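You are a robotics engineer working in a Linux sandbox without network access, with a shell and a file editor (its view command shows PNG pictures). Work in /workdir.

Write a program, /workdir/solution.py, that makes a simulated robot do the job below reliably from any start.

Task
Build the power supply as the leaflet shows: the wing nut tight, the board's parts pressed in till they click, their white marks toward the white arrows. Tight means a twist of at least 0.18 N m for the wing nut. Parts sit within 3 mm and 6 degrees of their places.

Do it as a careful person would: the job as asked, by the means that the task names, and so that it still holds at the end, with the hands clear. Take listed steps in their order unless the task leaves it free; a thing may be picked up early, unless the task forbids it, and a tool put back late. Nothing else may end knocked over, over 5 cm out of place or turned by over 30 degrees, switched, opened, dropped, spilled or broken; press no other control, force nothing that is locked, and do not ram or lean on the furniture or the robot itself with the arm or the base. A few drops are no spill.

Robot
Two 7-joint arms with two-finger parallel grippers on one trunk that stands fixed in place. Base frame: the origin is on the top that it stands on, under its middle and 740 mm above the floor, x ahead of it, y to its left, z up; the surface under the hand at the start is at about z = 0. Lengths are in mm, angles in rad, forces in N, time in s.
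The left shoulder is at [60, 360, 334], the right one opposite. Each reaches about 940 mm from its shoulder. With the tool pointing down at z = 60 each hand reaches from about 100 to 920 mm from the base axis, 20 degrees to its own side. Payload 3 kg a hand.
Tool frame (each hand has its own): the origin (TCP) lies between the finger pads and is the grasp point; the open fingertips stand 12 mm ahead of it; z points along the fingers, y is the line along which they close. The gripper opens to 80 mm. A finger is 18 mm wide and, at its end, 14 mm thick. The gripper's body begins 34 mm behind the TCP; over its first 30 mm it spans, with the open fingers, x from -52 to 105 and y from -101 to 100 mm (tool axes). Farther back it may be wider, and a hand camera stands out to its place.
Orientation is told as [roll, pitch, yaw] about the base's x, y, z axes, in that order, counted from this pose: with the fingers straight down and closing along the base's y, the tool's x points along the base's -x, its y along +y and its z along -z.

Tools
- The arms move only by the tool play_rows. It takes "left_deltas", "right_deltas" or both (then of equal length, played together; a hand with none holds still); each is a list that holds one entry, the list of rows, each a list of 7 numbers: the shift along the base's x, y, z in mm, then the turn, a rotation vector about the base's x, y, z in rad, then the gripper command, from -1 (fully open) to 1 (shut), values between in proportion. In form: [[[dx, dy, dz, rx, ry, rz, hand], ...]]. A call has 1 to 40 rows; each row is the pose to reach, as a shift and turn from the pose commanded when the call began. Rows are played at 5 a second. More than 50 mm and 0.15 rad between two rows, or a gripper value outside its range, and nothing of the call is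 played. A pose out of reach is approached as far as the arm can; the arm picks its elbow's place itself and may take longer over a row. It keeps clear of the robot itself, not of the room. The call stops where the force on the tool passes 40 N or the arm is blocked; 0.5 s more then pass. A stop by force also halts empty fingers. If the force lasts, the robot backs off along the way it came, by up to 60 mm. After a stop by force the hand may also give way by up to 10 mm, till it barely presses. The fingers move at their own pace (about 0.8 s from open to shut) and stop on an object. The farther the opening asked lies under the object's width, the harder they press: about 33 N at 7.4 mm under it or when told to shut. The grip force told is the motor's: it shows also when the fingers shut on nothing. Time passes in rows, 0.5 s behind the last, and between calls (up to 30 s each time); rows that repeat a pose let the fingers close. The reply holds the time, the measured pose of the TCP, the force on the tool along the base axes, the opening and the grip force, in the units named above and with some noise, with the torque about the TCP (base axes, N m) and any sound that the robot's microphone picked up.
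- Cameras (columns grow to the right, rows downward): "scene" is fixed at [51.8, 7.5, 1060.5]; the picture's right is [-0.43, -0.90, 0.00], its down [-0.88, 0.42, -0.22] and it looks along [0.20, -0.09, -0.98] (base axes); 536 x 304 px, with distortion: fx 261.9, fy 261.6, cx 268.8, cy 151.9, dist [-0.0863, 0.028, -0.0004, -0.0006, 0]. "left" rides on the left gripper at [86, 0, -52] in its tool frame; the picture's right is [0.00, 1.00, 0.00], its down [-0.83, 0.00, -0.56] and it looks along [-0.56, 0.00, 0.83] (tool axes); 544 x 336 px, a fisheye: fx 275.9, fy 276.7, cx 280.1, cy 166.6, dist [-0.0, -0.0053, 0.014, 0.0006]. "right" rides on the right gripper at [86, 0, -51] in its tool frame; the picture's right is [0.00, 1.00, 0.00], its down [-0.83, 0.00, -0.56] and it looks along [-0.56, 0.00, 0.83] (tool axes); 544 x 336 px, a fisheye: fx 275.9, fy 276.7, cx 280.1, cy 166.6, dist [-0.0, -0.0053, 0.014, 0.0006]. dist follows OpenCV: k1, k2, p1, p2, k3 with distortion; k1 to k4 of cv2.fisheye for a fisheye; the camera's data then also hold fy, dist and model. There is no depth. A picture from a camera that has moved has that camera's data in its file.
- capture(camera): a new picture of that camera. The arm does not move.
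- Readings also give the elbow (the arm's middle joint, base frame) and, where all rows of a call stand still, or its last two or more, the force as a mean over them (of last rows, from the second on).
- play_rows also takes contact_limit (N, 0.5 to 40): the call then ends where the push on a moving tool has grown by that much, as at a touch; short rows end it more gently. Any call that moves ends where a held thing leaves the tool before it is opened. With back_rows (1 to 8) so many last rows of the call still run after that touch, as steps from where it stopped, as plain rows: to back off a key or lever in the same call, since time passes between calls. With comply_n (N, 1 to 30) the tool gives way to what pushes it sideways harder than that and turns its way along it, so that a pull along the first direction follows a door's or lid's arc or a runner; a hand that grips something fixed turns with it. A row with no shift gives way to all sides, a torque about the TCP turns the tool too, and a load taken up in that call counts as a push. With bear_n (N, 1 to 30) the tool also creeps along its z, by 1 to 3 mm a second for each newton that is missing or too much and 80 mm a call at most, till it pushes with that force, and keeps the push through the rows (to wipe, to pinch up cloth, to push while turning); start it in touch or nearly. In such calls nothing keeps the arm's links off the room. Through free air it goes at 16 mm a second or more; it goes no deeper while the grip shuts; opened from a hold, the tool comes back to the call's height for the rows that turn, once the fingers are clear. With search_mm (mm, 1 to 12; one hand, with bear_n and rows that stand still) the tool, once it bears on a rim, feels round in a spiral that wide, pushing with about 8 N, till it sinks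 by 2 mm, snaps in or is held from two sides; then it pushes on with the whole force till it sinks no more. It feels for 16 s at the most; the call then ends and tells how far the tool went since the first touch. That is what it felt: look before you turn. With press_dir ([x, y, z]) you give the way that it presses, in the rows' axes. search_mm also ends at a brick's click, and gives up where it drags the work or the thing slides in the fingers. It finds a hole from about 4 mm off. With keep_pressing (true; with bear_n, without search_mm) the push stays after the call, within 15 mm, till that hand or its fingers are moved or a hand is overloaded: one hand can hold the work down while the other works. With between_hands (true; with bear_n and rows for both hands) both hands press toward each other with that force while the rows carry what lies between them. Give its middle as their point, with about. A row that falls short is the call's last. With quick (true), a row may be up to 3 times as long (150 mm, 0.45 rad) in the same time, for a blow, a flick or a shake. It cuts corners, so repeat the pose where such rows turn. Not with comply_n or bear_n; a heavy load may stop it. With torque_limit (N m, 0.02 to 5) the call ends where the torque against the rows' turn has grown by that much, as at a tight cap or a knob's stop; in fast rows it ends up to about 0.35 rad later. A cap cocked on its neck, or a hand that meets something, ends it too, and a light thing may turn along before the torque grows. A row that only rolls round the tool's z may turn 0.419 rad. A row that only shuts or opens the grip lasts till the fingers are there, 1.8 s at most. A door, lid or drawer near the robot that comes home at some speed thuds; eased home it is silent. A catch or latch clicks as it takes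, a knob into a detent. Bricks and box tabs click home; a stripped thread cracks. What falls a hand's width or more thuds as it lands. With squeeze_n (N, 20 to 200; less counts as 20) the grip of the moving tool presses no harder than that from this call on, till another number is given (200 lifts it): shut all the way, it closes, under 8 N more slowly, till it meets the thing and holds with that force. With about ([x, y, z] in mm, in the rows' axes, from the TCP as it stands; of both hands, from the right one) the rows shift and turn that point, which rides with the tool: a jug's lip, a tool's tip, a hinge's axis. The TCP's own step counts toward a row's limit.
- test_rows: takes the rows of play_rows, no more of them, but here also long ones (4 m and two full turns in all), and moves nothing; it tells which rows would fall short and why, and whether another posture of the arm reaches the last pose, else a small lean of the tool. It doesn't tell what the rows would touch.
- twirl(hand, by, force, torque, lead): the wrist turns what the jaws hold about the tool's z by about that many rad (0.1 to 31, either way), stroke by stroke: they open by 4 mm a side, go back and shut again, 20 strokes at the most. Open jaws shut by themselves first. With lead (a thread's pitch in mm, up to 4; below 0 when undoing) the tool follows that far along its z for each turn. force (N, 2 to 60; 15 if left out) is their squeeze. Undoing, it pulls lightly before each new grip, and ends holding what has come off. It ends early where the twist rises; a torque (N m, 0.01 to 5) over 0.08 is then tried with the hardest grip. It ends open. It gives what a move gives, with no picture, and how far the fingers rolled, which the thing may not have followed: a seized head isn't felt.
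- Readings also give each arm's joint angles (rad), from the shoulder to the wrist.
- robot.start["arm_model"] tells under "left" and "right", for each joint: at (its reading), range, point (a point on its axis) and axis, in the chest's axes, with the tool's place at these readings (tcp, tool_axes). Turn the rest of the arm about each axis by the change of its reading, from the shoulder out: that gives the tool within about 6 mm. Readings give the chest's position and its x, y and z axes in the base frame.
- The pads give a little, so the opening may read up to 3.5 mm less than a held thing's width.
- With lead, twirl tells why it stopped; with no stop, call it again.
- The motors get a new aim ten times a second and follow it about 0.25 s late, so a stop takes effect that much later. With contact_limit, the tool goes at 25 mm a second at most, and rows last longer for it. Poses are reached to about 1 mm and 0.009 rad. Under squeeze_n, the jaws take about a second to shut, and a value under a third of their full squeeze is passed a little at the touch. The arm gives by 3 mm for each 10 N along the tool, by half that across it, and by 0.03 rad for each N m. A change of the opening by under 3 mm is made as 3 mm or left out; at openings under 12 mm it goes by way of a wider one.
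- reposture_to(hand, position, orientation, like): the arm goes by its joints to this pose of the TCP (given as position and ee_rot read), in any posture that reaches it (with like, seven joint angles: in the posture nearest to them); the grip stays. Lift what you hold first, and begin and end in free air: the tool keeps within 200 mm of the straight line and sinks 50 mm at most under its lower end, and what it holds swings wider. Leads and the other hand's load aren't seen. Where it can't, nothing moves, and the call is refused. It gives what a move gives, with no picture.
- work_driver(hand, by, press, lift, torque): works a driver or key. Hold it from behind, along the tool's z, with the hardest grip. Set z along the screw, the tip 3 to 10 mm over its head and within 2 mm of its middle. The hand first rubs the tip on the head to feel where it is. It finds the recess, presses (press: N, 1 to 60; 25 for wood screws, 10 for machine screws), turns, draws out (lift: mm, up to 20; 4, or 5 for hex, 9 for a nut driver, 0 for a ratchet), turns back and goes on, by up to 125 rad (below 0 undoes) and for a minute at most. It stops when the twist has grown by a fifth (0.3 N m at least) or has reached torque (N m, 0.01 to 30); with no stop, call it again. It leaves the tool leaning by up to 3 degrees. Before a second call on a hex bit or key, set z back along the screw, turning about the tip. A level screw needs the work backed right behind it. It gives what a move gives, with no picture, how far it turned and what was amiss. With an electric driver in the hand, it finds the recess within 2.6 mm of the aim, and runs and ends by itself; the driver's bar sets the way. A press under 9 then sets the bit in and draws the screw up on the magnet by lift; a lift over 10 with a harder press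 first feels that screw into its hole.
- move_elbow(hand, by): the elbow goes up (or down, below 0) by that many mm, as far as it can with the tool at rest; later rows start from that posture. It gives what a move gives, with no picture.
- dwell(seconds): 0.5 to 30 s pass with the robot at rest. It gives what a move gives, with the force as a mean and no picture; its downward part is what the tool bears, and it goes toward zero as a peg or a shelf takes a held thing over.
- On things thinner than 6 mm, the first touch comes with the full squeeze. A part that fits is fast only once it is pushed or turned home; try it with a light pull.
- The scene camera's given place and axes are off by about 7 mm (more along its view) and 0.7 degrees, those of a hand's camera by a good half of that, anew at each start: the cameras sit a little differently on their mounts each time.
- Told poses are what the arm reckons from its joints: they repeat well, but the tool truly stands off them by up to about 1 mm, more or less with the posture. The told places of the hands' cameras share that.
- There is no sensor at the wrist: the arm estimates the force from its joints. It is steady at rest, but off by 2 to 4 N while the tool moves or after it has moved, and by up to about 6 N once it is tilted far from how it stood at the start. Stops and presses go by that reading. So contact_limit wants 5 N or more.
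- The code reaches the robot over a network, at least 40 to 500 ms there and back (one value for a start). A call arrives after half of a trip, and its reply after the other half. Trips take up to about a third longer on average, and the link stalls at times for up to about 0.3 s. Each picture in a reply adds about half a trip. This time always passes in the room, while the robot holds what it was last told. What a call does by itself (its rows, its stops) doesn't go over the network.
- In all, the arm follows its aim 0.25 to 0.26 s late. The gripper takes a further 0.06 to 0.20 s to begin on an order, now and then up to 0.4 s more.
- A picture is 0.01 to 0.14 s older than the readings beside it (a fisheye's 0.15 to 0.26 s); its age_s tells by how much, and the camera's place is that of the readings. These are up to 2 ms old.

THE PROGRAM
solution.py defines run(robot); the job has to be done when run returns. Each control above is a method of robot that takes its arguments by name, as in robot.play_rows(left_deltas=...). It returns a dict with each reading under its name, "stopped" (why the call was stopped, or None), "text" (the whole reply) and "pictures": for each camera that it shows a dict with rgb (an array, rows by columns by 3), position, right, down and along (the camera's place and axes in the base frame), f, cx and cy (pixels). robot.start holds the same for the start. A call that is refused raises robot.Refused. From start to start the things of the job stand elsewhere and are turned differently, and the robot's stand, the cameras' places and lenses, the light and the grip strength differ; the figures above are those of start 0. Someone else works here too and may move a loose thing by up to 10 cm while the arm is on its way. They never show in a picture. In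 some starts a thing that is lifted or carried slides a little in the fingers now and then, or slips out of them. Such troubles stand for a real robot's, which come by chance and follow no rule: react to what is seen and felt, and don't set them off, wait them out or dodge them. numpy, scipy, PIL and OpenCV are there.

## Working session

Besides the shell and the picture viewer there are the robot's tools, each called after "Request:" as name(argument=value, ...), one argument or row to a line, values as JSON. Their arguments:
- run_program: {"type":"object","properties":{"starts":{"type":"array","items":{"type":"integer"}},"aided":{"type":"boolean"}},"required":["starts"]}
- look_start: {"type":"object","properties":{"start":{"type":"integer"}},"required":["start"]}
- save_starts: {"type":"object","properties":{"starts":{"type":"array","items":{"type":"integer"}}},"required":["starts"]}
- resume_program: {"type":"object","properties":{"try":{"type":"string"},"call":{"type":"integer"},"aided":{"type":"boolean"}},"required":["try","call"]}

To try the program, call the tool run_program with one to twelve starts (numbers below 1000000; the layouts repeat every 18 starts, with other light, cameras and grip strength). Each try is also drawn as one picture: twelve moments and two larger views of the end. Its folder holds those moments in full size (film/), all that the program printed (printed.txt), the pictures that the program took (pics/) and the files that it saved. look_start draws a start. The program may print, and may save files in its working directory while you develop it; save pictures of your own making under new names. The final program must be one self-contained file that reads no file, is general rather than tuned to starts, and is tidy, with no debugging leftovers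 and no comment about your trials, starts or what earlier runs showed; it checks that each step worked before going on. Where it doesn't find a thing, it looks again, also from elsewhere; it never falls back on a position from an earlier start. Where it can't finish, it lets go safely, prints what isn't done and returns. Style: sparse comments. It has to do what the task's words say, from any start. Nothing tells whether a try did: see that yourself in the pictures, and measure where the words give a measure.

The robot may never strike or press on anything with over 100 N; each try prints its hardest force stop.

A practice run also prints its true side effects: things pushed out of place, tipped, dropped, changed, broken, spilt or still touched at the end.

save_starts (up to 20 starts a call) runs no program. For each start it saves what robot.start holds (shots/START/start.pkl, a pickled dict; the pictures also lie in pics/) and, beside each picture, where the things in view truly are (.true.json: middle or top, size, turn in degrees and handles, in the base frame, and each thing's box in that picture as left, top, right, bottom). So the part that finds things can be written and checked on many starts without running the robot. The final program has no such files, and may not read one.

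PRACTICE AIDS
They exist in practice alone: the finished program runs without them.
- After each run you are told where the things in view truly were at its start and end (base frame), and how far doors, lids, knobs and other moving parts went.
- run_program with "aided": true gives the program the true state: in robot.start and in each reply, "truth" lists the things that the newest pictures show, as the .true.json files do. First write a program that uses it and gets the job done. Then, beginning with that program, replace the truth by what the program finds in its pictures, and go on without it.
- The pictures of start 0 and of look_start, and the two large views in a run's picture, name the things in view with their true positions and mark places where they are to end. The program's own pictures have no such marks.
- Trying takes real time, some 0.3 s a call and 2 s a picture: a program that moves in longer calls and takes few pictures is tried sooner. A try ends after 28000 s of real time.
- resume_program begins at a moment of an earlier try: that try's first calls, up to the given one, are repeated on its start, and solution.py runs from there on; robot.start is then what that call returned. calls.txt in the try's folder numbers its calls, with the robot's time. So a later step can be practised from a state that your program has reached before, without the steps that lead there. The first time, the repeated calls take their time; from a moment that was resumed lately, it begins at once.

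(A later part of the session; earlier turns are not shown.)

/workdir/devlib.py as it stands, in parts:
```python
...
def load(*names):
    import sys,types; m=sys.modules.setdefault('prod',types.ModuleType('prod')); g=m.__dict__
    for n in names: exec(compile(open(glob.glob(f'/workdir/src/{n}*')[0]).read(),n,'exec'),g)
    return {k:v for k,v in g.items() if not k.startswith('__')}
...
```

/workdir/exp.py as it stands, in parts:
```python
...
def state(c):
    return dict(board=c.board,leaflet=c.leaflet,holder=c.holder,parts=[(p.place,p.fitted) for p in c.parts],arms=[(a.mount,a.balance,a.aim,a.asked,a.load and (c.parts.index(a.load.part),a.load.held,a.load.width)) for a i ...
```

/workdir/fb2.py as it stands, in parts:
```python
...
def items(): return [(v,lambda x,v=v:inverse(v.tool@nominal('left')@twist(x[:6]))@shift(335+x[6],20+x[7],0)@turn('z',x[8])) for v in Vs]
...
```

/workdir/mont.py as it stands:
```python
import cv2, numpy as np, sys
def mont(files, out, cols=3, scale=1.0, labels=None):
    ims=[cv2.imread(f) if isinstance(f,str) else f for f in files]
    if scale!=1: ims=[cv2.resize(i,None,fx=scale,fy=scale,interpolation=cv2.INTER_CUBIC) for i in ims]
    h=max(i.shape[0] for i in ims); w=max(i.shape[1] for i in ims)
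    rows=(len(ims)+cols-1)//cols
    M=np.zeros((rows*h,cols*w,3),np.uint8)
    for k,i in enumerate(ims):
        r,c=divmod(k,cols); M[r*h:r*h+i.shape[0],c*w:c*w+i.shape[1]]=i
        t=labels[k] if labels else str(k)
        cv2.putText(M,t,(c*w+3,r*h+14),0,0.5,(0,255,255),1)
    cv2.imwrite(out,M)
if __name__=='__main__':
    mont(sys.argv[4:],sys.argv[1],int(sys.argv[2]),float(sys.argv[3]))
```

```bash
cd /workdir && cat src/30*.py src/32*.py src/34*.py src/36*.py; cat devlib.py show.py tmp/p3.py
```

```text
# ---------------------------------------------------------------- pictures and fitting

class View:
    """A hand camera's picture. `tool` is the hand's pose, `mount` the camera's pose on the hand."""

    def __init__(self, picture, hand, tool, mount, opening, balance=1.0):
        self.rgb = (picture["rgb"] * balance).astype(np.float32)
        self.glaring = picture["rgb"] > 248
        self.focal = np.array([picture["f"], picture["fy"]])
        self.centre = np.array([picture["cx"], picture["cy"]])
        self.bend = np.r_[np.asarray(picture["dist"])[::-1], 1.0]
        self.hand, self.tool, self.mount, self.opening = hand, tool, mount, opening
        self.hiding = []

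    @property
    def camera(self):
        return self.tool @ self.mount

    def free_pixels(self, obstacles):
        """True inside the picture's rim, where none of the obstacles shows."""
        height, width = self.rgb.shape[:2]
        pixels = grid(np.arange(1, width, 2.0), np.arange(1, height, 2.0))
        free = self.inside(pixels) & np.isinf(cast(obstacles, self.rays(pixels))[0])
        free = cv2.erode(free.reshape(height // 2, -1).astype(np.uint8), np.ones((3, 3)))
        return cv2.resize(free, (width, height), interpolation=cv2.INTER_NEAREST)

    @cached_property
    def odds(self):
        """The paints' odds, blank at the picture's rim and where the own hand shows."""
        return paint_odds(self) * self.free_pixels(self.obstacles()[:3])

    def project(self, points):
        across = np.hypot(points[..., 0], points[..., 1]) + 1e-9
        angle = np.minimum(np.arctan2(across, points[..., 2]), 1.5)
        scale = angle * np.polyval(self.bend, angle ** 2) / across
        return points[..., :2] * scale[..., None] * self.focal + self.centre

    def rays(self, pixels):
        flat = (pixels - self.centre) / self.focal
        bent = angle = np.linalg.norm(flat, axis=-1) + 1e-9
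        for _ in range(6):
            angle = bent / np.polyval(self.bend, angle ** 2)
        return np.concatenate([flat * (np.sin(angle) / bent)[..., None], np.cos(angle)[..., None]], -1)

    def pixels(self, points):
        return self.project(carry(inverse(self.camera), points))

    def inside(self, pixels, border=3):
        size = np.array(self.rgb.shape[1::-1])
        within = np.all((pixels > border) & (pixels < size - 1 - border), -1)
        return within & (np.linalg.norm(pixels - self.centre, axis=-1) < 1.05 * self.focal[0])

    def obstacles(self):
        """The own hand and other known things in the way, in the camera's frame."""
        own = hand_shapes(self.opening, inverse(self.mount), PAD_SEEN)[:2] + [(PALM_SEEN, inverse(self.mount))]
        return own + [(shape, inverse(self.camera) @ place) for shape, place in self.hiding]


def sample(image, pixels):
    flat = pixels.reshape(len(pixels), -1, 2).astype(np.float32)
    values = cv2.remap(image, flat[..., 0], flat[..., 1], cv2.INTER_CUBIC, borderMode=cv2.BORDER_REPLICATE)
    return values.reshape(pixels.shape[:-1] + image.shape[2:])


class Edges:
    """The edge pieces of a shape that a view should show, with the contrast found across each."""

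    STEP = 0.5

    def __init__(self, view, shape, place, reach, background):
        ends = carry(place, shape.ends)
        middle = ends.mean(1)
        facing = np.einsum("nfk,nk->nf", shape.faces @ place[:3, :3].T, unit(middle)) < 0
        pixels = view.project(ends)
        along = pixels[:, 1] - pixels[:, 0]
        length = np.linalg.norm(along, axis=1)
        shown = np.where(shape.smooth, facing[:, 0] != facing[:, 1], facing.any(1))
        index = np.flatnonzero(shown & (length > 1) & view.inside(view.project(middle), reach + 2))
        spot, across = view.project(middle[index]), unit(along[index]) @ [[0, 1], [-1, 0]]
        probes = view.rays(spot + np.array([0, -0.9, 0.9])[:, None, None] * across).reshape(-1, 3)
        found = cast([(shape, place)] + view.obstacles(), probes, background)
        depth, paint, normal, owner = (a.reshape((3, len(index)) + a.shape[1:]) for a in found)
        distance = np.linalg.norm(middle[index], axis=1)
        hidden = (depth[0] < distance - 0.7) | ((owner > 0) & (depth < distance)).any(0)
        same = paint[1] == paint[2]
        crease = np.sum(normal[1] * normal[2], 1) < 0.85
        keep = ~hidden & (~same | crease) & (owner[1:] == 0).any(0)
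        self.view, self.index = view, index[keep]
        self.points = shape.ends[self.index].mean(1)
        self.spot, self.across, self.outline = spot[keep], across[keep], ~same[keep]
        self.weight = np.minimum(length[self.index] / 6, 1) * np.where(self.outline, 1, 0.5)
        self.offsets = np.arange(-reach, reach + 0.1, self.STEP)
        self.contrast = np.zeros((0, len(self.offsets)))
        if len(self.index):
            self.measure(along[self.index], paint[1, keep], paint[2, keep])

    def measure(self, along, before, after):
        steps = np.r_[self.offsets[0] - np.array([2, 1]) * self.STEP, self.offsets,
                      self.offsets[-1] + np.array([1, 2]) * self.STEP]
        grid = (self.spot[:, None, None] + self.across[:, None, None] * steps[:, None, None]
                + along[:, None, None] * np.linspace(-0.4, 0.4, 5)[:, None])
        profile = sample(self.view.rgb, grid).mean(2)
        slope = (profile[:, 4:] - profile[:, :-4] + profile[:, 3:-1] - profile[:, 1:-3]) / (6 * self.STEP)
        expected = COLOURS[after] - COLOURS[before]
        signed = (np.linalg.norm(expected, axis=1) > 85) & ~SHADE_UNKNOWN[before] & ~SHADE_UNKNOWN[after]
        size = np.linalg.norm(slope, axis=2)
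        matching = np.maximum(np.einsum("nsk,nk->ns", slope, unit(expected)), 0.25 * size)
        self.contrast = np.where(signed[:, None], matching, size)
        self.clear = self.contrast / (self.contrast + 2.5 + 0.05 * profile[:, 2:-2].mean(2))

    def expected(self, place):
        return np.sum((self.view.project(carry(place, self.points)) - self.spot) * self.across, 1)

    def nearest(self, expected, width):
        """Offset and trust of the best peak of contrast near each expected offset."""
        left, middle, right = self.contrast[:, :-2], self.contrast[:, 1:-1], self.contrast[:, 2:]
        peaks = self.offsets[1:-1] + self.STEP * np.clip(
            0.5 * (right - left) / np.maximum(2 * middle - left - right, 1e-6), -1, 1)
        merit = self.clear[:, 1:-1] ** 2 * ((middle >= left) & (middle > right))
        merit = merit * np.exp(-0.5 * ((peaks - expected[:, None]) / width) ** 2)
        rows, best = np.arange(len(peaks)), merit.argmax(1)
        return peaks[rows, best], merit[rows, best]


def fit_edges(views, shape, locate, spread, reaches=(6, 3, 2), background="mat"):
    """Finds the numbers for which locate(numbers, view), the shape's pose in each camera, suits the pictures.

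    The numbers start at zero and are expected within `spread`. Also gives the share of edges that were found.
    """
    spread = np.asarray(spread, float)
    numbers, share = np.zeros(len(spread)), 0.0
    for reach in reaches:
        sets = [Edges(view, shape, locate(numbers, view), reach + 1, background) for view in views]
        sets = [edges for edges in sets if len(edges.index)]
        if not sets:
            return numbers, 0.0

        def offsets(values):
            return [edges.expected(locate(values, edges.view)) for edges in sets]

        origin, base = numbers.copy(), np.concatenate(offsets(numbers))
        slopes = np.array([np.concatenate(offsets(numbers + step * 1e-3)) - base
                           for step in np.diag(spread)]).T * 1e3
        cuts = np.cumsum([len(edges.index) for edges in sets])[:-1]
        weight = np.concatenate([edges.weight for edges in sets])
        for width in np.geomspace(0.7 * reach, max(0.25 * reach, 0.6), 6):
            now = base + slopes @ ((numbers - origin) / spread)
            found, trust = np.hstack([edges.nearest(at, width) for edges, at in zip(sets, np.split(now, cuts))])
            weighted = slopes.T * (trust * weight / (0.7 * width) ** 2)
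            numbers = numbers + spread * np.linalg.solve(weighted @ slopes + np.eye(len(spread)),
                                                         weighted @ (found - now) - numbers / spread)
        outline = weight * np.concatenate([edges.outline for edges in sets])
        share = np.sum(np.minimum(trust / 0.3, 1) * outline) / (np.sum(outline) + 3)
    return numbers, share



def log_colour(rgb):
    """Brightness and two hue coordinates."""
    red, green, blue = np.moveaxis(np.log(rgb + 6.0), -1, 0)
    return (red + green + blue) / 3, red - green, blue - green


def odds_table():
    """For each paint and colour, the log of how much better that paint explains it than the surroundings do."""
    rgb = (np.indices((LEVELS,) * 3).reshape(3, -1).T * 16 / (LEVELS - 1)) ** 2
    shade, warm, cool = log_colour(rgb)
    noise = 2 * np.sum(1 / (rgb + 6.0) ** 2, -1)
    chances = np.zeros((len(PAINTS), len(rgb)))
    for row, (name, (colour, hue_spread, shade_spread)) in zip(chances, PAINTS.items()):
        gloss = 0 if name in ("mat", "hole", "other") else 1
        for sheen, share in ((0, 0.55), (22, 0.22), (55, 0.12), (110, 0.06), (200, 0.05)):
            lit = np.multiply(colour, 1 + sheen / 28) if name in METALS else np.add(colour, gloss * sheen)
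            usual = log_colour(np.minimum(lit, 255))
            share *= 0.2 if sheen > 100 and name not in METALS else 1
            variance = (hue_spread / (1 + gloss * sheen / 150)) ** 2 + noise
            misfit = ((warm - usual[1]) ** 2 + (cool - usual[2]) ** 2) / variance + ((shade - usual[0]) / shade_spread) ** 2
            row += share * np.exp(-0.5 * misfit) / (variance * shade_spread)
    stray = 0.1 * chances[PAINT["other"]] + 0.02
    odds = np.log((chances + stray) / (0.7 * chances[PAINT["mat"]] + 0.3 * chances.mean(0) + stray))
    odds[PAINT["other"]] = 0
    return np.clip(odds, -3, 3).astype(np.float32).reshape(-1, LEVELS, LEVELS, LEVELS)


LEVELS = 65
ODDS = odds_table()


def paint_odds(view):
    rgb = cv2.GaussianBlur(np.where(view.glaring, 255, np.minimum(view.rgb, 255)), (0, 0), 0.6)
    red, green, blue = np.moveaxis(np.rint(np.sqrt(rgb) * (LEVELS - 1) / 16).astype(int), -1, 0)
    return ODDS[:, red, green, blue]


def colour_scores(view, shape, places, shifts=np.zeros((1, 3)), samples=900):
    """How well the picture's colours suit the shape at each place, for each shift of it; in mm^2 of evidence."""
    odds, to_camera = view.odds, inverse(view.camera)
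    scores = np.zeros((len(places), len(shifts)))
    for row, place in zip(scores, places):
        seen = to_camera @ place
        outline = view.project(carry(seen, shape.corners))
        low, high = outline.min(0), outline.max(0)
        step = max(np.sqrt(np.prod(high - low) / samples), 0.8)
        pixels = grid(*(np.arange(first + step / 2, last, step) for first, last in zip(low, high)))
        rays = view.rays(pixels)
        depth, paint, _ = shape.cast(seen, rays)
        shown = depth < cast(view.obstacles(), rays)[0]
        moves = view.pixels(place[:3, 3] + shifts) - view.project(seen[:3, 3])
        columns, rows = np.moveaxis(np.rint(pixels[shown] + moves[:, None]).astype(int), -1, 0)
        found = odds[paint[shown], np.clip(rows, 0, odds.shape[1] - 1), np.clip(columns, 0, odds.shape[2] - 1)]
        row[:] = found @ (depth[shown] * step / view.focal[0]) ** 2
    return scores


def untwist(frame):
    return np.r_[frame[:3, 3], Rotation.from_matrix(frame[:3, :3]).as_rotvec()]


def sight_board(view, place, reaches=(12, 8, 5, 3, 2), spread=(5, 5, 5, 0.02, 0.02, 0.02)):
    """The board's pose in the camera's frame, and the share of its edges that were found."""
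    seen = inverse(view.camera) @ place
    ahead = shift(z=abs(seen[:3, 2] @ seen[:3, 3] / seen[2, 2]))
    numbers, share = fit_edges([view], BOARD, lambda n, _: ahead @ twist(n) @ inverse(ahead) @ seen, spread, reaches)
    return ahead @ twist(numbers) @ inverse(ahead) @ seen, share


def solve_mount(sightings, board):
    """The camera's pose on the hand and the board's place, from (tool pose, board in the camera) pairs."""
    middle = shift(0, -45, PCB_TOP)

    def unpack(numbers):
        return TOLD_MOUNT @ twist(numbers[:6]), board @ twist(np.r_[numbers[6:9], 0, 0, numbers[9]])

    def misfit(numbers):
        mount, place = unpack(numbers)
        errors = [untwist(inverse(place @ middle) @ tool @ mount @ seen @ middle) / np.repeat([0.5, 0.0025], 3)
                  for tool, seen in sightings]
        return np.r_[np.ravel(errors), numbers / [4, 4, 5, 0.01, 0.01, 0.01, 30, 30, 0.6, 0.2]]

    return unpack(least_squares(misfit, np.zeros(10), x_scale="jac").x)


def set_down(shape, spot, spin):
    """The pose of a shape that rests on the bench at that spot, turned by `spin`."""
    return shift(spot[0], spot[1], -carry(spin, shape.corners)[:, 2].min()) @ spin


def underside(shape, place):
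    return carry(place, shape.corners)[:, 2].min()


def refine(views, shape, place, spread, reaches=(5, 3, 2), background="mat", axes=np.eye(4)):
    """Fits the shape's edges, moving it along and turning it about the given axes.

    The views of the first one's hand are trusted; those of the other hand may be a little offset."""
    pivot = pose(place[:3, 3], axes[:3, :3])
    within = inverse(pivot) @ place
    mixed = any(view.hand != views[0].hand for view in views)

    def seen(numbers, view):
        offset = shift(*numbers[6:]) if view.hand != views[0].hand else np.eye(4)
        return inverse(view.camera) @ offset @ pivot @ twist(numbers) @ within

    numbers, share = fit_edges(views, shape, seen, tuple(spread) + (0.7,) * 3 * mixed, reaches, background)
    return pivot @ twist(numbers) @ within, share


def best_places(views, shape, places, shifts, count, samples=500):
    """The most likely poses by colour, no two of them alike: (score, pose)."""
    scores = sum(colour_scores(view, shape, places, shifts, samples) for view in views) / len(views)
    found = []
    for k in np.argsort(-scores.max(1)):
        place = shift(*shifts[scores[k].argmax()]) @ places[k]
        if all(gap(place, other)[1] > 25 for _, other in found):
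            found.append((scores[k].max(), place))
        if len(found) == count:
            break
    return found


def best_guise(views, shape, place, guises, margin=0):
    """The pose, turned in itself so that the marks fit. The first guise is favoured by the margin."""
    places = [place @ guise for guise in guises]
    scores = sum(colour_scores(view, shape, places, samples=2500)[:, 0] for view in views) / len(views)
    scores[0] += margin
    return places[scores.argmax()]


def read_marks(views, kind, place, margin=0):
    guises = [end @ turn("z", spin) for end in kind.ends for spin in kind.spins]
    if len(guises) > 1:
        place = best_guise(views, kind.shape, place, guises, margin)
    if kind.spins is FINE:
        fitted = refine(views, kind.shape, place, (0.5, 0.5, 0.5, 0.005, 0.005, 0.1), (4, 3, 2), "other", place)[0]
        place = place @ turn("z", heading((inverse(place) @ fitted)[:, 0]))
    return place


def evidence(views, kind, place):
    """The colour score of a part for each mm^2 of its outline: about 2 where it is, below 0 on the bare mat."""
    scores = [colour_scores(view, kind.shape, [place], samples=1500)[0, 0] for view in views]
    return np.mean(scores) / np.prod(np.sort(np.ptp(kind.shape.corners, axis=0)) ** (0.5, 0.5, 1))


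ANY_TURN = [pose(axes=axes) for axes in Rotation.random(700, random_state=0).as_matrix()]


def settle(views, kind, place, flat):
    """Fits a part that lies flat on the bench, or leans anyhow."""
    axis = place[:3, 1 if kind is KINDS["fuse"] else 2]
    rolls = abs(axis[2]) < 0.5 and not kind.pinches[0].yaws
    spread = (2, 2, 0.5, 0.15 if rolls else 0.005, 0.005, 0.15) if flat else (2, 2, 2, 0.2, 0.2, 0.2)
    for reaches in ((7, 5, 3), (4, 3, 2)):
        place = read_marks(views, kind, place)
        place = set_down(kind.shape, place[:2, 3], pose(axes=place[:3, :3])) if flat else place
        place, share = refine(views, kind.shape, place, spread, reaches, axes=turn("z", heading(axis)))
    return place, share


def locate(views, kind, spot, reach):
    """The pose of a part that lies or leans near the spot, and the share of its edges found."""
    steps = np.linspace(-reach, reach, 11 + int(reach / 3))
    shifts, found = grid(steps, steps, [0]), []
    for poses, count, flat, merit in ((resting_poses(kind, spot, kind.rests[:1]), 2, True, 1.0),
                                      (resting_poses(kind, spot, kind.rests[1:]), 2, True, 0.88),
                                      ([set_down(kind.shape, spot, spin) for spin in ANY_TURN], 5, False, 0.85)):
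        for _, place in best_places(views, kind.shape, poses, shifts, count, 250) if poses else []:
            place, share = settle(views, kind, place, flat)
            found.append((merit * share * max(evidence(views, kind, place) + 1, 0.01) ** 0.5, share, place))
        if max(found, key=lambda fit: fit[0])[1] > 0.8:
            break
    debug("locate", [(round(m, 2), round(s, 2), round(lean(p))) for m, s, p in found])
    _, share, place = max(found, key=lambda fit: fit[0])
    return place, share


def relocate_held(views, kind, place):
    """The pose of a part that may have slid or swung between the first view's pads, and the share of its edges found."""
    own = views[0]
    sight, closing = unit(place[:3, 3] - own.camera[:3, 3]), own.tool[:3, 1]
    shifts = np.outer(np.arange(-20, 20.1, 1.0), unit(np.cross(sight, closing)))
    places = [shift(*place[:3, 3] + sight * depth) @ twist(np.r_[0, 0, 0, closing * swing]) @ pose(axes=place[:3, :3])
              for depth in np.arange(-16, 16.1, 4 / len(views)) for swing in np.radians(np.arange(-72, 73, 8))]
    scores = sum(colour_scores(view, kind.shape, places, shifts, 700)
                 / np.array([np.sum((each[:3, 3] - view.camera[:3, 3]) ** 2) for each in places])[:, None]
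                 * np.sum((place[:3, 3] - view.camera[:3, 3]) ** 2) for view in views)
    starts = [shift(*shifts[scores[k].argmax()]) @ places[k] for k in np.argsort(-scores.max(1))[:6]]
    fits = [refine(views, kind.shape, start, (3, 0.3, 3, 0.01, 0.12, 0.005), (6, 4, 3, 2), "other", own.tool)
            for start in starts + [place]]
    return max(fits, key=lambda fit: fit[1])
import pickle, glob, os
from mont import mont
def load(*names):
    import sys,types; m=sys.modules.setdefault('prod',types.ModuleType('prod')); g=m.__dict__
    for n in names: exec(compile(open(glob.glob(f'/workdir/src/{n}*')[0]).read(),n,'exec'),g)
    return {k:v for k,v in g.items() if not k.startswith('__')}
globals().update(load('10','15','20','25','27','30','32','34','36','38','45','50','55','60'))
NOM=np.array([[0,-.8271,-.5622],[1,0,0],[0,-.5622,.8271]])
def campose(p): return pose(p['position'],Rotation.from_matrix(np.c_[p['right'],p['down'],p['along']]).as_matrix())
def nominal(h): return pose([86,0,-52 if h=='left' else -51],Rotation.from_matrix(NOM).as_matrix())
def mkview(e,corr=np.zeros(6)):
    h=e['hand']; N=nominal(h)
    return View(e['pic'],h,campose(e['pic'])@inverse(N),N@twist(corr),e['last'][h+'_width'])
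def overlay(v,shape,place,scale=4,pad=12,box=None,gain=1,bg='mat',draw=True,size=None):
    E=Edges(v,shape,place,1,bg); uv=v.project(carry(place,shape.ends[E.index]))
    allp=v.project(carry(place,shape.corners if box is None else box)).reshape(-1,2)
    x0,y0=np.clip(allp.min(0)-pad,0,[540,330]).astype(int); x1,y1=np.clip(allp.max(0)+pad,[x0+3,y0+3],[544,336]).astype(int)
    if size: scale=size/max(x1-x0,y1-y0)
    im=np.clip(255*(v.rgb[y0:y1,x0:x1,::-1]/255)**(1/gain),0,255).astype(np.uint8)
    im=cv2.resize(im,None,fx=scale,fy=scale,interpolation=cv2.INTER_CUBIC)
    if draw:
        for a,b in ((uv-[x0,y0]+.5)*scale-.5):
            a,b=a+(b-a)*.25,a+(b-a)*.75
            cv2.line(im,tuple((a*16).astype(int).tolist()),tuple((b*16).astype(int).tolist()),(255,0,255),1,cv2.LINE_AA,4)
    return cv2.rotate(im,cv2.ROTATE_180)
def fitdims(items,build,dims,free,nx,sx,rounds=(5,3,2,2,2),bg='mat',verbose=True,x=None,sd=1.5):
    """items: list of (view, locate(x)); joint fit of dims and x"""
    dims=dict(dims); x=np.zeros(nx) if x is None else x.copy(); d0=np.array([dims[k] for k in free]); sx=np.array(sx,float)
    for reach in rounds:
        sh=build(**dims); mids=sh.ends.mean(1); dm=[]
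        for k in free:
            s2=build(**{**dims,k:dims[k]+1e-4}); dm.append((s2.ends.mean(1)-mids)*1e4 if len(s2.ends)==len(mids) else 0*mids)
        S=[];J=[]
        for v,loc in items:
            T=loc(x); E=Edges(v,sh,T,reach+1,bg)
            if not len(E.index): continue
            f=lambda T,P:np.sum((v.project(carry(T,P))-E.spot)*E.across,1)
            J.append(np.array([f(loc(x+np.eye(nx)[i]*sx[i]*1e-3),E.points)*1e3 for i in range(nx)]+[f(T,E.points+m[E.index]*sd*1e-3)*1e3 for m in dm]).T); S.append(E)
        cuts=np.cumsum([len(e.index) for e in S])[:-1]; J=np.vstack(J); w=np.concatenate([e.weight for e in S]); z=np.zeros(J.shape[1])
        z0=np.r_[x/sx,(np.array([dims[k] for k in free])-d0)/sd]
        for width in np.geomspace(.7*reach,max(.25*reach,.6),8):
            now=J@z; found,trust=np.hstack([e.nearest(a,width) for e,a in zip(S,np.split(now,cuts))])
            W=J.T*(trust*w/(.7*width)**2); H=W@J+np.eye(len(z)); z+=np.linalg.solve(H,W@(found-now)-(z+z0))
        x=x+z[:nx]*sx
        for k,dz in zip(free,z[nx:]): dims[k]+=dz*sd
        if verbose: print('rms',np.sqrt(np.sum(trust*(found-now)**2)/trust.sum()).round(3),'share',np.mean(np.minimum(trust/.3,1)).round(2),len(w))
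    sig=np.sqrt(np.diag(np.linalg.inv(H)))[nx:]*sd
    if verbose: print(', '.join(f'{k}={dims[k]:.2f}'+(f'(±{s:.1f})' if s>.15 else '') for k,s in zip(free,sig)))
    return dims,x

def logview(e,mount=None,balance=1.0):
    return View(e['pic'],e['hand'],e['tool'],e['mount'] if mount is None else mount,e['opening'],balance)
def truth_of(L):
    T={}
    for e in L:
        t={}
        for x in e['truth'] or []: t.setdefault(x['name'].split()[-1],[]).append(x)
        for n,x in t.items():
            if len(x)>len(T.get(n,[])): T[n]=x
    return T
np.set_printoptions(precision=2,suppress=True,linewidth=170)
def calibrate(L,tag='calib'):
    T=truth_of(L); B=shift(*T['chassis'][0]['centre'][:2]); M={}; W={}
    for h in HANDS:
        Vs=[logview(e,TOLD_MOUNT) for e in L if e['hand']==h and e['tag']==tag]
        if not Vs: continue
        M[h],P=solve_mount([(v.tool,sight_board(v,B)[0]) for v in Vs],B)
        x=untwist(inverse(TOLD_MOUNT)@M[h]); y=untwist(inverse(B)@P); print(h,x[:3],np.degrees(x[3:]),y[:3],np.degrees(y[5]).round(2))
        W[h]=white_balance([logview(e) for e in L if e['hand']==h and e['tag']=='survey'])
    return M,W
import json
def bench_from_truth(s,rng=np.random.default_rng(0)):
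    T={}
    for f in glob.glob(f'/workdir/shots/{s}/pics/*.true.json'):
        t={}
        for x in json.load(open(f))['things']: t.setdefault(x['name'].split()[-1],[]).append(x)
        for n,x in t.items():
            if len(x)>len(T.get(n,[])): T[n]=x
    b=Bench(); F=lambda t:shift(*t['centre'][:2])@turn('z',t['yaw']+90)
    b.board=F(T['chassis'][0]); b.leaflet=F(T['leaflet'][0])@shift(-96); b.holder=F(T['holder'][0]) if 'holder' in T else None
    for p in b.parts:
        ts=T.get({'toroid':'transformer'}.get(p.name,p.name))
        if not ts: continue
        t=ts.pop()
        if p.name=='card': p.place=None if b.holder is None else b.holder@CARD_SLOT
        elif t['tilt']<45: p.place=set_down(p.kind.shape,t['centre'],turn('z',t['yaw']+90))
        else: p.place=set_down(p.kind.shape,t['centre'],turn('z',t['yaw']+180*rng.integers(2)+(90 if p.name in('nut','plug') else 0))@ON_FACE@turn('z',rng.choice(p.kind.spins) if p.name in('capacitor','relay') else 0))
    return b
def gdesc(g):
    return 'None' if g is None else f'w{g.width} yaw{g.way[1]} tilt{g.way[2]} tcp{g.tool[:3,3].round(1)} c{g.cost:.2f}'
import sys; sys.path.insert(0,'/workdir')
from devlib import *
def crop(e,size=300,span=75,draw=True):
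    v=logview(e,balance=e['balance']); hi=HANDS.index(e['hand']); name=e['tag'].split()[-1]; P=None
    for k in (hi,1-hi):
        if P is None and e['load'][k]: name=e['load'][k][0]; P=(v.tool if k==hi else e['tools'][k][0])@e['load'][k][1]
    if P is None:
        C=[p if p is not None else e['board']@f for n,p,f in e['parts'] if n==name and (p is not None or f is not None)]
        axis=lambda P:-unit(carry(inverse(v.camera),P[:3,3]))[2]
        P=min(C,key=axis) if C else v.tool
    S=inverse(v.camera)@P
    box=grid(*[[-span/2,span/2]]*2,[0])@S[:3,:3]
    return overlay(v,KINDS[name].shape,S,pad=0,box=box,size=size,draw=draw,gain=1.2)
if __name__=='__main__':
    L=pickle.load(open(f'runs/{sys.argv[1]}/log.pkl','rb')); pat=sys.argv[2].split(',')
    span=float(sys.argv[3]) if len(sys.argv)>3 else 75
    I=[i for i,e in enumerate(L) if any(p in e['tag'] or p==str(i) for p in pat)]
    if span==0: mont([cv2.rotate(L[i]['pic']['rgb'][...,::-1],cv2.ROTATE_180) for i in I],'tmp/a.png',2 if len(I)<9 else 3,1 if len(I)<9 else .75,labels=[f"{i} {L[i]['tag']}" for i in I])
    else: mont([crop(L[i],280,span) for i in I],'tmp/a.png',4,labels=[f"{i} {L[i]['tag']} {L[i]['hand'][0]}" for i in I])
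import sys,time; sys.path.insert(0,'/workdir')
import devlib
from devlib import *
globals().update(load('70','75','80'))
import prod
S=pickle.load(open('shots/0/start.pkl','rb'))
class R: start=S
quiet=len(sys.argv)<4
if quiet: prod.debug=lambda *a:None
for s in eval(sys.argv[1]):
    c=Assembly(R); b=bench_from_truth(s); c.board,c.leaflet,c.holder,c.parts=b.board,b.leaflet,b.holder,b.parts; c.unsurveyed=False
    for a in c.arms: a.joints=PARKED.copy()
    out=[]
    for part in c.parts:
        if part.place is not None and (len(sys.argv)<3 or sys.argv[2]=='all' or part.name in sys.argv[2]):
            t=time.time(); res=[]
            c.inspect=lambda p:c.by_reach(p.place[:3,3])[0]
            c.pick=lambda arm,p,g,o,q:res.append(f'{arm.hand[0]} {g.way} c{g.cost:.1f} q{q[0][0]:.1f}')
            old=prod.debug
            def dbg(*a):
                if a[0]=='plan': res.append(a[1][5:9])
                old(*a)
            prod.debug=dbg
            try: c.fetch(part)
            except Trouble as e: res.append('NONE')
            prod.debug=old
            out.append(f"{part.name[:4]} {' '.join(res)} {time.time()-t:.0f}s")
        part.place=None; part.fitted=shift(*SOCKETS[part.socket],part.kind.seated)
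    print(s,' | '.join(out).replace('np.int64','').replace(', ',','),flush=True)
```

```bash
cd /workdir && tail -8 runs/018_start1/calls.txt && tail -25 runs/018_start1/dbg.txt && python -c "
import pickle,numpy as np
np.set_printoptions(precision=3,suppress=True)
s=pickle.load(open('runs/018_start1/state.pkl','rb'));print(s['board'],s['arms'])"; ls runs; cat src/38*.py
```

```text
242 455.4 s capture
243 459.0 s reposture_to
244 459.3 s capture
245 461.2 s play_rows
246 461.5 s capture
247 463.2 s play_rows
248 465.0 s play_rows
249 465.4 s capture
  . inspect nut 2 0.63 1.31 [519.99 499.81   6.75] 89.99 (array([-1.01,  0.81, -0.25]), 46.0, 90)
  . choice left (1, 180, 70) 5.31 0
  . plan plan_standing left (1, 180, 70) [-8.93  0.    5.75] 3.01 47.2
  . close_in 28 0.47 1.19 [-0.14  0.82 -0.38 -1.32 -0.09  0.21] (array([-0.74,  1.67, -0.11]), 46.0, 90)
  . close_in 0 0.41 0.64 [-0.29 -0.06  0.19 -1.02 -0.21  0.38] (array([-0.64,  1.51,  0.18]), 46.0, 90)
  . close_in None 0.39 0.49 [-0.99  0.09  0.06  1.13  0.52  0.24] (array([-0.54,  1.53,  1.18]), 46.0, 90)
  . grip 32.6 34.2 [-0.26 -0.11 -1.37  0.61 -0.48  1.13] 41.7
  . load 32.6 0.49 0.66 DOUBT [ 0.01 -0.16 -0.24] 0.23 [ 7.15 -0.05 -4.49] 4.46 (array([-0.24,  0.19,  1.2 ]), 47.0, 90)
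  . TROUBLE nut it has slid in the jaws
  . examine 2 0.71 [-0.18 13.85  0.06] [ 2.55  0.02 -1.34] (array([-0.4 ,  2.03,  1.68]), -179.0, 71)
  . lay [-0. -0. -1.] 6
  . locate [(0.38, 0.32, 90), (0.27, 0.25, 90), (0.38, 0.4, 0), (0.23, 0.25, 180), (0.84, 0.73, 1), (0.84, 0.73, 2), (0.84, 0.73, 1), (0.84, 0.73, 1), (0.85, 0.73, 1)]
  . inspect nut 2 0.73 0.87 [521.76 498.44   8.05] 1.45 (array([-1.24,  0.44, -0.95]), -124.0, 0)
  . choice left (1, 0, 0) 1.59 0.46
  . plan plan_fitting left (1, 0, 0) [-0.   0.   7.5] 1.3 47.2
  . close_in 28 0.83 1.26 [-0.01 -0.29  0.41  0.07  0.33 -0.55] (array([-1.41,  0.2 , -0.53]), -124.0, 0)
  . close_in 0 0.88 1.21 [-0.53  0.18  0.87  0.05  0.2  -0.4 ] (array([-1.72,  0.64,  0.35]), -124.0, 0)
  . close_in None 0.8 1.51 [ 0.22  0.09 -0.4   0.   -0.19 -0.48] (array([-1.5 ,  0.59, -0.06]), -124.0, 0)
  . grip 33.0 34.2 [-0.44  0.46  0.14 -0.16 -0.08  0.56] 41.9
  . load 33.0 0.83 0.85  [ 0.16  0.13 -0.25] 0.93 [ 0.78  0.21 -0.69] 0.51 (array([-1.72,  0.2 ,  0.8 ]), -124.0, 1)
  . load 33.0 0.85 0.86  [ 0.13  0.07 -0.16] 0.49 [ 0.48  0.1  -0.42] 0.85 (array([-1.48,  0.4 ,  0.96]), -90.0, 1)
  . board 0.89 [-0.23  0.05  0.06  0.01 -0.01 -0.02]
  . load 33.0 0.8 0.83  [ 0.17 -0.01 -0.08] 0.76 [ 1.16  0.03 -0.82] 0.26 (array([-1.49,  0.12,  0.45]), -90.0, 1)
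  . board 0.84 [-0.29 -0.21  0.25  0.06  0.02  0.03]
  . nut touch 6.82 [0.4 0.3 1.8] [0.15 0.18 0.08] ["stopped in row 5 (left hand): the force on the tool changed by as much as was asked; the commanded pose now lies on the row's line, as far along as th"]
[[  1.      0.004   0.001 383.707]
 [ -0.004   1.     -0.002  20.46 ]
 [ -0.001   0.002   1.     -0.411]
 [  0.      0.      0.      1.   ]] [(array([[ -0.003,  -0.823,  -0.568,  89.09 ],
       [  1.   ,  -0.005,   0.003,   0.172],
       [ -0.005,  -0.568,   0.823, -50.008],
       [  0.   ,   0.   ,   0.   ,   1.   ]]), array([0.842, 0.918, 1.006]), array([[ -1.   ,   0.002,  -0.023, 383.3  ],
       [  0.002,   1.   ,   0.005, 132.4  ],
       [  0.023,   0.005,  -1.   ,  71.2  ],
       [  0.   ,   0.   ,   0.   ,   1.   ]]), 0, (3, array([[-1.   ,  0.   ,  0.022,  0.009],
       [ 0.   ,  1.   ,  0.002,  0.192],
       [-0.022,  0.002, -1.   ,  7.15 ],
       [ 0.   ,  0.   ,  0.   ,  1.   ]]), 34.2)), (array([[  0.006,  -0.828,  -0.56 ,  85.18 ],
       [  1.   ,   0.004,   0.006,  -4.811],
       [ -0.003,  -0.56 ,   0.828, -48.148],
       [  0.   ,   0.   ,   0.   ,   1.   ]]), array([0.891, 0.97 , 1.039]), array([[  -0.267,    0.964,    0.011,  186.502],
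       [   0.963,    0.268,   -0.04 , -814.669],
       [  -0.042,   -0.   ,   -0.999,  411.064],
       [   0.   ,    0.   ,    0.   ,    1.   ]]), 79.9, None)]
002_start1
003_start0
004_start0
005_start0
006_start0
007_start3
008_start8
009_start1
009_start4
010_start1
011_start11
011_start15
011_start16
011_start2
011_start7
011_start9
012_start6
012_start8
013_start6
014_start12
014_start13
014_start5
015_start0
016_start0
017_start0
018_start1
018_start14
018_start2
018_start3
018_start5
018_start8

# ---------------------------------------------------------------- finding things on the bench

CELL = 3.0
BENCH_X, BENCH_Y = np.arange(0, 720, CELL), np.arange(-690, 690, CELL)


def white_balance(views):
    """The gains that give the mat, which fills most of the bench, its usual colour."""
    points, colours = grid(np.arange(120, 520, 8.0), np.arange(-520, 520, 8.0), [0]), []
    for view in views:
        pixels = view.pixels(points)
        near = np.linalg.norm(points[:, :2] - view.camera[:2, 3], axis=1) < 330
        colours.append(sample(view.rgb, pixels[near & view.inside(pixels)]))
    colours = np.vstack(colours)
    blueness = colours[:, 2] / (colours[:, 0] + colours[:, 1] + 12)
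    return COLOURS[PAINT["mat"]] / np.median(colours[blueness > np.quantile(blueness, 0.4)], 0)


def bench_map(views, layer, height):
    """The mean of what the views show at that height over the bench, the nearer ones counting more."""
    points = grid(BENCH_X, BENCH_Y, [height])
    total, weights = np.zeros((2, len(points)))
    for view in views:
        sight = points - view.camera[:3, 3]
        pixels = view.pixels(points).astype(np.float32).reshape(len(BENCH_Y), -1, 2)
        value, free = (cv2.remap(image.astype(np.float32), pixels, None, cv2.INTER_LINEAR).ravel()
                       for image in (layer(view), view.free_pixels(view.obstacles())))
        weight = (free > 0.99) * (400 / np.linalg.norm(sight, axis=1)) ** 4
        total, weights = total + weight * value, weights + weight
    return (total / (weights + 0.02)).reshape(len(BENCH_Y), -1)


def patches(marked, least):
    """The bench points of each connected patch of at least that area, the largest first."""
    labels, count = ndimage.label(marked, np.ones((3, 3)))
    found = [np.argwhere(labels == k + 1) for k in range(count)]
    found = [np.c_[BENCH_X[cells[:, 1]], BENCH_Y[cells[:, 0]]] for cells in found if len(cells) * CELL ** 2 >= least]
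    return sorted(found, key=len, reverse=True)


def off_mat(view):
    """The pixels that differ from the mat around them."""
    strange = np.dstack(log_colour(cv2.GaussianBlur(view.rgb, (0, 0), 0.7))) - log_colour(COLOURS[PAINT["mat"]])
    strange = (strange / (0.8, 0.15, 0.15)).astype(np.float32)
    matlike = np.exp(-0.5 * np.sum(strange ** 2, 2, keepdims=True))
    around = cv2.GaussianBlur(np.dstack([matlike * strange, matlike]), (0, 0), 18)
    return np.sum((strange - around[..., :3] / (around[..., 3:] + 0.12)) ** 2, 2) > 1


def filled_map(views, height):
    """Where something stands on the mat."""
    bare = patches(bench_map(views, lambda view: ~off_mat(view), height) > 0.7, 0)[0]
    inside = np.zeros((len(BENCH_Y), len(BENCH_X)), np.uint8)
    cv2.fillConvexPoly(inside, cv2.convexHull(np.rint((bare - (BENCH_X[0], BENCH_Y[0])) / CELL).astype(np.int32)), 1)
    return bench_map(views, off_mat, height) * cv2.erode(inside, np.ones((5, 5)))


def match(layers, yaws):
    """The pose at which weighted rectangles (x, y, dx, dy, weight) collect the most from their maps."""
    offsets = grid(*[np.arange(-85, 86) * CELL] * 2)
    found = []
    for yaw in yaws:
        local, total = offsets @ turn("z", yaw)[:2, :2], 0
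        for image, rectangles in layers:
            kernel = sum(weight * np.all(np.abs(local - (x, y)) < (dx / 2, dy / 2), 1) for x, y, dx, dy, weight in rectangles)
            total = total + cv2.filter2D(image, -1, kernel.reshape(171, 171) * 1.0, borderType=cv2.BORDER_CONSTANT)
        row, column = np.unravel_index(total.argmax(), total.shape)
        found.append((total.max() * CELL ** 2, BENCH_X[column], BENCH_Y[row], yaw))
    score, x, y, yaw = max(found)
    return score, shift(x, y) @ turn("z", yaw)


def find_board(views):
    filled = filled_map(views, 7)
    green = bench_map(views, lambda view: view.odds[PAINT["pcb"]] > 0.5, PCB_TOP)
    score, place = match([(filled, [(0, 0, 150, 320, 2), (0, 0, 190, 360, -1)]),
                          (green, [(0, -47, 136, 214, 2), (0, 0, 150, 320, -1)])], range(-180, 180, 4))
    debug("board", score)
    if score < 30000:
        return None
    place = refine(best_views(views, place[:3, 3], 3), BOARD, place, (6, 6, 3, 0.005, 0.005, 0.04), (8, 5, 3))[0]
    return shift(*place[:2, 3]) @ turn("z", heading(place[:, 0]))


def find_leaflet(views):
    score, place = match([(bench_map(views, off_mat, 0), [(60, 0, 120, 420, 1), (-10, 0, 20, 420, -4),
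                                                         (15, 225, 30, 30, -3), (15, -225, 30, 30, -3)])], range(-30, 31))
    debug("leaflet", score)
    return place if score > 15000 else None


def find_holder(views):
    filled = filled_map(views, 7)
    score, place = match([(filled, [(0, 0, 52, 230, 2), (0, 0, 90, 268, -1)])], range(-90, 90, 2))
    debug("holder", score)
    if score < 4000:
        return None
    views = best_views(views, place[:3, 3], 3)
    place = best_guise(views, HOLDER, place, HALF_TURNS)
    return refine(views, HOLDER, place, (4, 4, 0.5, 0.002, 0.002, 0.03))[0]


def resting_poses(kind, spot, rests):
    """The poses in which a part can lie at a spot."""
    poses = []
    for rest in rests:
        level = abs(rest[2, 2]) > 0.99
        yaws = [0] if level and (kind.round or len(kind.spins) > 4) else range(0, 360, 15)
        spins = [0] if level else kind.spins[::max(len(kind.spins) // 4, 1)]
        poses += [set_down(kind.shape, spot, turn("z", yaw) @ rest @ turn("z", spin)) for yaw in yaws for spin in spins]
    return poses


def overlap(kind, place, spot):
    """The share that a patch and the part's footprint have in common."""
    def covered(points):
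        return np.min([kind.bulk.distance(place, np.c_[points, np.full(len(points), z)]) for z in (3, 8)], 0) < 2.5

    common = covered(spot).sum()
    return common / (len(spot) + covered(place[:2, 3] + CELL * grid(*[np.arange(-14, 15)] * 2)).sum() - common)


def find_parts(views, kinds, doubtful):
    """A pose or None for each of the kinds, from the patches on the mat that nothing known explains.

    With `doubtful`, unusual poses and poor matches count too."""
    spots = [spot for spot in patches(filled_map(views, 6) > 0.6, 90) if len(spot) * CELL ** 2 < 9000][:24]
    scores, places = np.zeros((len(kinds), len(spots))), {}
    for column, spot in enumerate(spots):
        near = best_views(views, np.r_[spot.mean(0), 8], 2)
        reach = max(7, np.ptp(spot, axis=0).max() / 4)
        shifts = grid(*[np.linspace(-reach, reach, 9)] * 2, [0])
        for row, kind in enumerate(kinds):
            if (id(kind), column) not in places:
                poses = resting_poses(kind, spot.mean(0), kind.rests if doubtful else kind.rests[:1])
                score, place = best_places(near, kind.shape, poses, shifts, 1, 200)[0]
                score *= overlap(kind, place, spot) ** 2
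                if score > 30:
                    score *= refine(near, kind.shape, place, (2, 2, 1, 0.03, 0.03, 0.15), (3, 2, 1))[1]
                places[id(kind), column] = score, place
            scores[row, column] = max(places[id(kind), column][0], 0)
    found = [None] * len(kinds)
    for row, column in zip(*linear_sum_assignment(np.sqrt(scores), maximize=True)):
        debug(row, spots[column].mean(0), scores[row, column], np.sort(scores[row])[-2:], np.sort(scores[:, column])[-2:])
        if scores[row, column] > (3 if doubtful else 30):
            found[row] = places[id(kinds[row]), column][1]
    return found


def best_views(views, spot, count):
    """The views that show the spot unhidden and largest."""
    def merit(view):
        around = spot + 14 * grid([-1, 0, 1], [-1, 0, 1], [0])
        seen = carry(inverse(view.camera), around)
        distance = np.linalg.norm(seen, axis=1)
        free = view.inside(view.project(seen)) & (cast(view.obstacles(), unit(seen))[0] > distance)
        return free.mean() ** 2 / distance.mean()
    merits = [merit(view) for view in views]
    return [views[k] for k in np.argsort(merits)[::-1][:count] if merits[k] >= 0.35 * max(merits)]
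```

```bash
cd /workdir && cp solution.py tmp/sol018.py && cat > solution.py <<'E'
import numpy as np
def run(robot):
    r=robot.start
    def show(tag,r):
        t=[x for x in r.get('truth') or [] if 'nut' in x['name']]
        print(tag,r['time'],r['left_position'],r['left_ee_rot'],r['left_wrist_force'],r['left_moment'],r['left_width'],r['left_joint angles'][6],r['stopped'],[l[:230] for l in r['text'].splitlines() if not l.startswith(('left','right','time','chest','head','truth'))][:3])
    def truth():
        s=robot.capture(camera='left'); print('   ',[{k:v for k,v in x.items() if k not in('box',)} for x in s.get('truth') if 'nut' in x['name']])
    show('start',r); truth()
    def rows(a,g,n=8): return [[[0,0,0,0,0,a*min(k+1,n)/n,g] for k in range(n+1)]]
    for k in range(9):
        r=robot.play_rows(left_deltas=rows(-np.pi,1),bear_n=5,torque_limit=0.25); show('turn',r); truth()
        if r['stopped']: break
        r=robot.play_rows(left_deltas=[[[0,0,0,0,0,0,1-46/40]]*2]); show('open',r)
        r=robot.play_rows(left_deltas=rows(np.pi,1-46/40)); show('back',r)
        r=robot.play_rows(left_deltas=[[[0,0,0,0,0,0,1]]*2]); show('shut',r)
    r=robot.dwell(seconds=1); show('dwell',r)
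E
```

```text
(no output)
```

Request:
resume_program(
  try="018_start1",
  call=249,
  aided=true,
)

```text
start 1: the program ran to its end; ended at 540 s after 39 calls; force stops 0; side effects: psu clamp is still touched; psu nut is still touched; picture: runs/019_start1/film.png
truly, at the start (base frame, mm): transformer seat middle [465.0, 452.0, 8.0], turned 172.0 degrees; toroid transformer middle [196.0, 138.0, 14.0], turned -172.0 degrees; clamp disc middle [427.0, 262.0, 8.0], turned 26.0 degrees; wing nut middle [607.0, 292.0, 7.0], turned 82.0 degrees; can capacitor middle [607.0, -318.0, 13.0], turned -22.0 degrees; can capacitor middle [516.0, -355.0, 13.0], turned -137.0 degrees; regulator card middle [400.0, -265.0, 35.0], turned -98.0 degrees; heat sink middle [372.0, -451.0, 11.0], turned 170.0 degrees; cartridge fuse middle [255.0, -150.0, 5.0], turned 30.0 degrees; plug-in relay middle [266.0, -375.0, 14.0], turned 73.0 degrees; pointer knob middle [530.0, -259.0, 10.0], turned 169.0 degrees; terminal plug middle [530.0, -163.0, 8.0], turned 162.0 degrees; parts holder middle [399.0, -293.0, 11.0], turned -98.0 degrees; power supply leaflet middle [662.0, 2.0, 133.0], turned -89.0 degrees; power supply chassis middle [385.0, 20.0, 30.0], turned -90.0 degrees
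truly, at the end (base frame, mm): transformer seat middle [384.0, 132.0, 16.0], turned 80.0 degrees; toroid transformer middle [384.0, 133.0, 26.0], turned -10.0 degrees; clamp disc middle [385.0, 132.0, 42.0], turned -39.0 degrees; wing nut middle [384.0, 132.0, 60.0], turned -32.0 degrees; can capacitor middle [607.0, -318.0, 13.0], turned -22.0 degrees; can capacitor middle [516.0, -355.0, 13.0], turned -137.0 degrees; heat sink middle [372.0, -451.0, 11.0], turned 170.0 degrees; cartridge fuse middle [255.0, -150.0, 5.0], turned 30.0 degrees; pointer knob middle [530.0, -259.0, 10.0], turned 169.0 degrees; terminal plug middle [530.0, -163.0, 8.0], turned 162.0 degrees; power supply chassis middle [384.0, 20.0, 30.0], turned -90.0 degrees; power supply leaflet middle [662.0, 2.0, 133.0], turned -89.0 degrees; parts holder middle [399.0, -293.0, 11.0], turned -98.0 degrees
0.009, 0.024, 0.005] [-1.3, -1.1, 1.5] [0.42, -0.15, 0.04] 46.1 0.737 None []
shut 506.1 [383.3, 132.5, 65.1] [0.009, 0.025, 0.002] [-1.4, 0.0, 1.5] [0.44, -0.22, 0.01] 33.0 0.735 None []
turn 509.3 [384.2, 132.3, 64.3] [0.009, 0.028, 3.135] [2.1, 0.0, 6.6] [0.21, 0.04, 0.07] 33.0 -1.969 None []
    [{'name': 'wing nut', 'centre': [385.0, 132.0, 61.0], 'size': [34.0, 14.0, 17.0], 'yaw': 88.0, 'tilt': 0, 'foot_top_z': [52.0, 69.0]}]
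open 511.7 [384.2, 132.3, 64.3] [0.009, 0.028, 3.133] [0.3, 0.0, 0.9] [0.15, 0.02, 0.05] 46.1 -1.97 None []
back 514.3 [383.2, 132.5, 63.1] [0.005, 0.023, 0.0] [-1.0, -0.7, 3.1] [0.21, -0.12, -0.05] 46.1 0.721 None []
shut 516.0 [383.1, 132.7, 62.9] [0.005, 0.023, -0.002] [-1.2, -0.5, 3.3] [0.26, -0.16, 0.0] 33.0 0.719 None []
turn 519.1 [384.7, 132.1, 62.6] [0.005, 0.026, 3.135] [2.7, -0.1, 2.2] [0.26, -0.01, -0.12] 33.0 -1.967 None []
    [{'name': 'wing nut', 'centre': [385.0, 132.0, 60.0], 'size': [34.0, 14.0, 17.0], 'yaw': -92.0, 'tilt': 0, 'foot_top_z': [52.0, 69.0]}]
open 521.0 [383.0, 132.6, 61.6] [0.005, 0.026, -3.14] [0.0, 0.1, -0.4] [0.27, 0.26, -0.09] 46.1 -1.953 None []
back 523.6 [383.1, 132.3, 61.5] [0.01, 0.027, 0.0] [-1.0, 0.2, 1.9] [0.14, 0.06, 0.06] 46.1 0.716 None []
shut 525.2 [383.1, 132.6, 61.5] [0.01, 0.027, -0.002] [-0.6, 1.9, 1.8] [0.21, 0.18, 0.08] 33.3 0.714 None []
turn 529.0 [384.3, 132.1, 61.0] [0.005, 0.019, -3.138] [2.4, -0.1, 3.1] [0.46, 0.03, 0.14] 33.3 -1.97 None []
    [{'name': 'wing nut', 'centre': [385.0, 132.0, 60.0], 'size': [34.0, 14.0, 17.0], 'yaw': 88.0, 'tilt': 0, 'foot_top_z': [51.0, 68.0]}]
open 530.9 [382.9, 131.5, 61.0] [0.007, 0.021, 3.14] [0.3, -1.3, 3.4] [0.29, 0.04, -0.08] 46.1 -1.969 None []
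back 533.5 [383.3, 131.9, 61.0] [0.005, 0.023, 0.002] [-0.2, -0.8, 6.1] [0.14, 0.09, -0.02] 46.3 0.705 None []
shut 534.9 [383.1, 132.8, 61.0] [0.005, 0.023, 0.002] [-1.1, 2.7, 7.8] [-0.03, -0.01, 0.11] 33.3 0.703 None []
turn 537.6 [383.6, 133.3, 60.9] [0.0, 0.014, -2.189] [-3.6, 1.7, 22.2] [0.87, 1.5, -0.18] 33.3 -1.161 stopped in row 6 (left hand): the torque grew by the amount asked; the commanded pose is now the measured one ['stopped in row 6 (left hand): the torque grew by the amount asked; the commanded pose is now the measured one']
    [{'name': 'wing nut', 'centre': [384.0, 132.0, 60.0], 'size': [34.0, 14.0, 17.0], 'yaw': -32.0, 'tilt': 0, 'foot_top_z': [51.0, 68.0]}]
dwell 539.9 [383.5, 133.3, 60.9] [0.0, 0.014, -2.106] [-0.9, -0.5, 0.1] [0.26, 0.2, 0.06] 33.3 -1.094 None []
```

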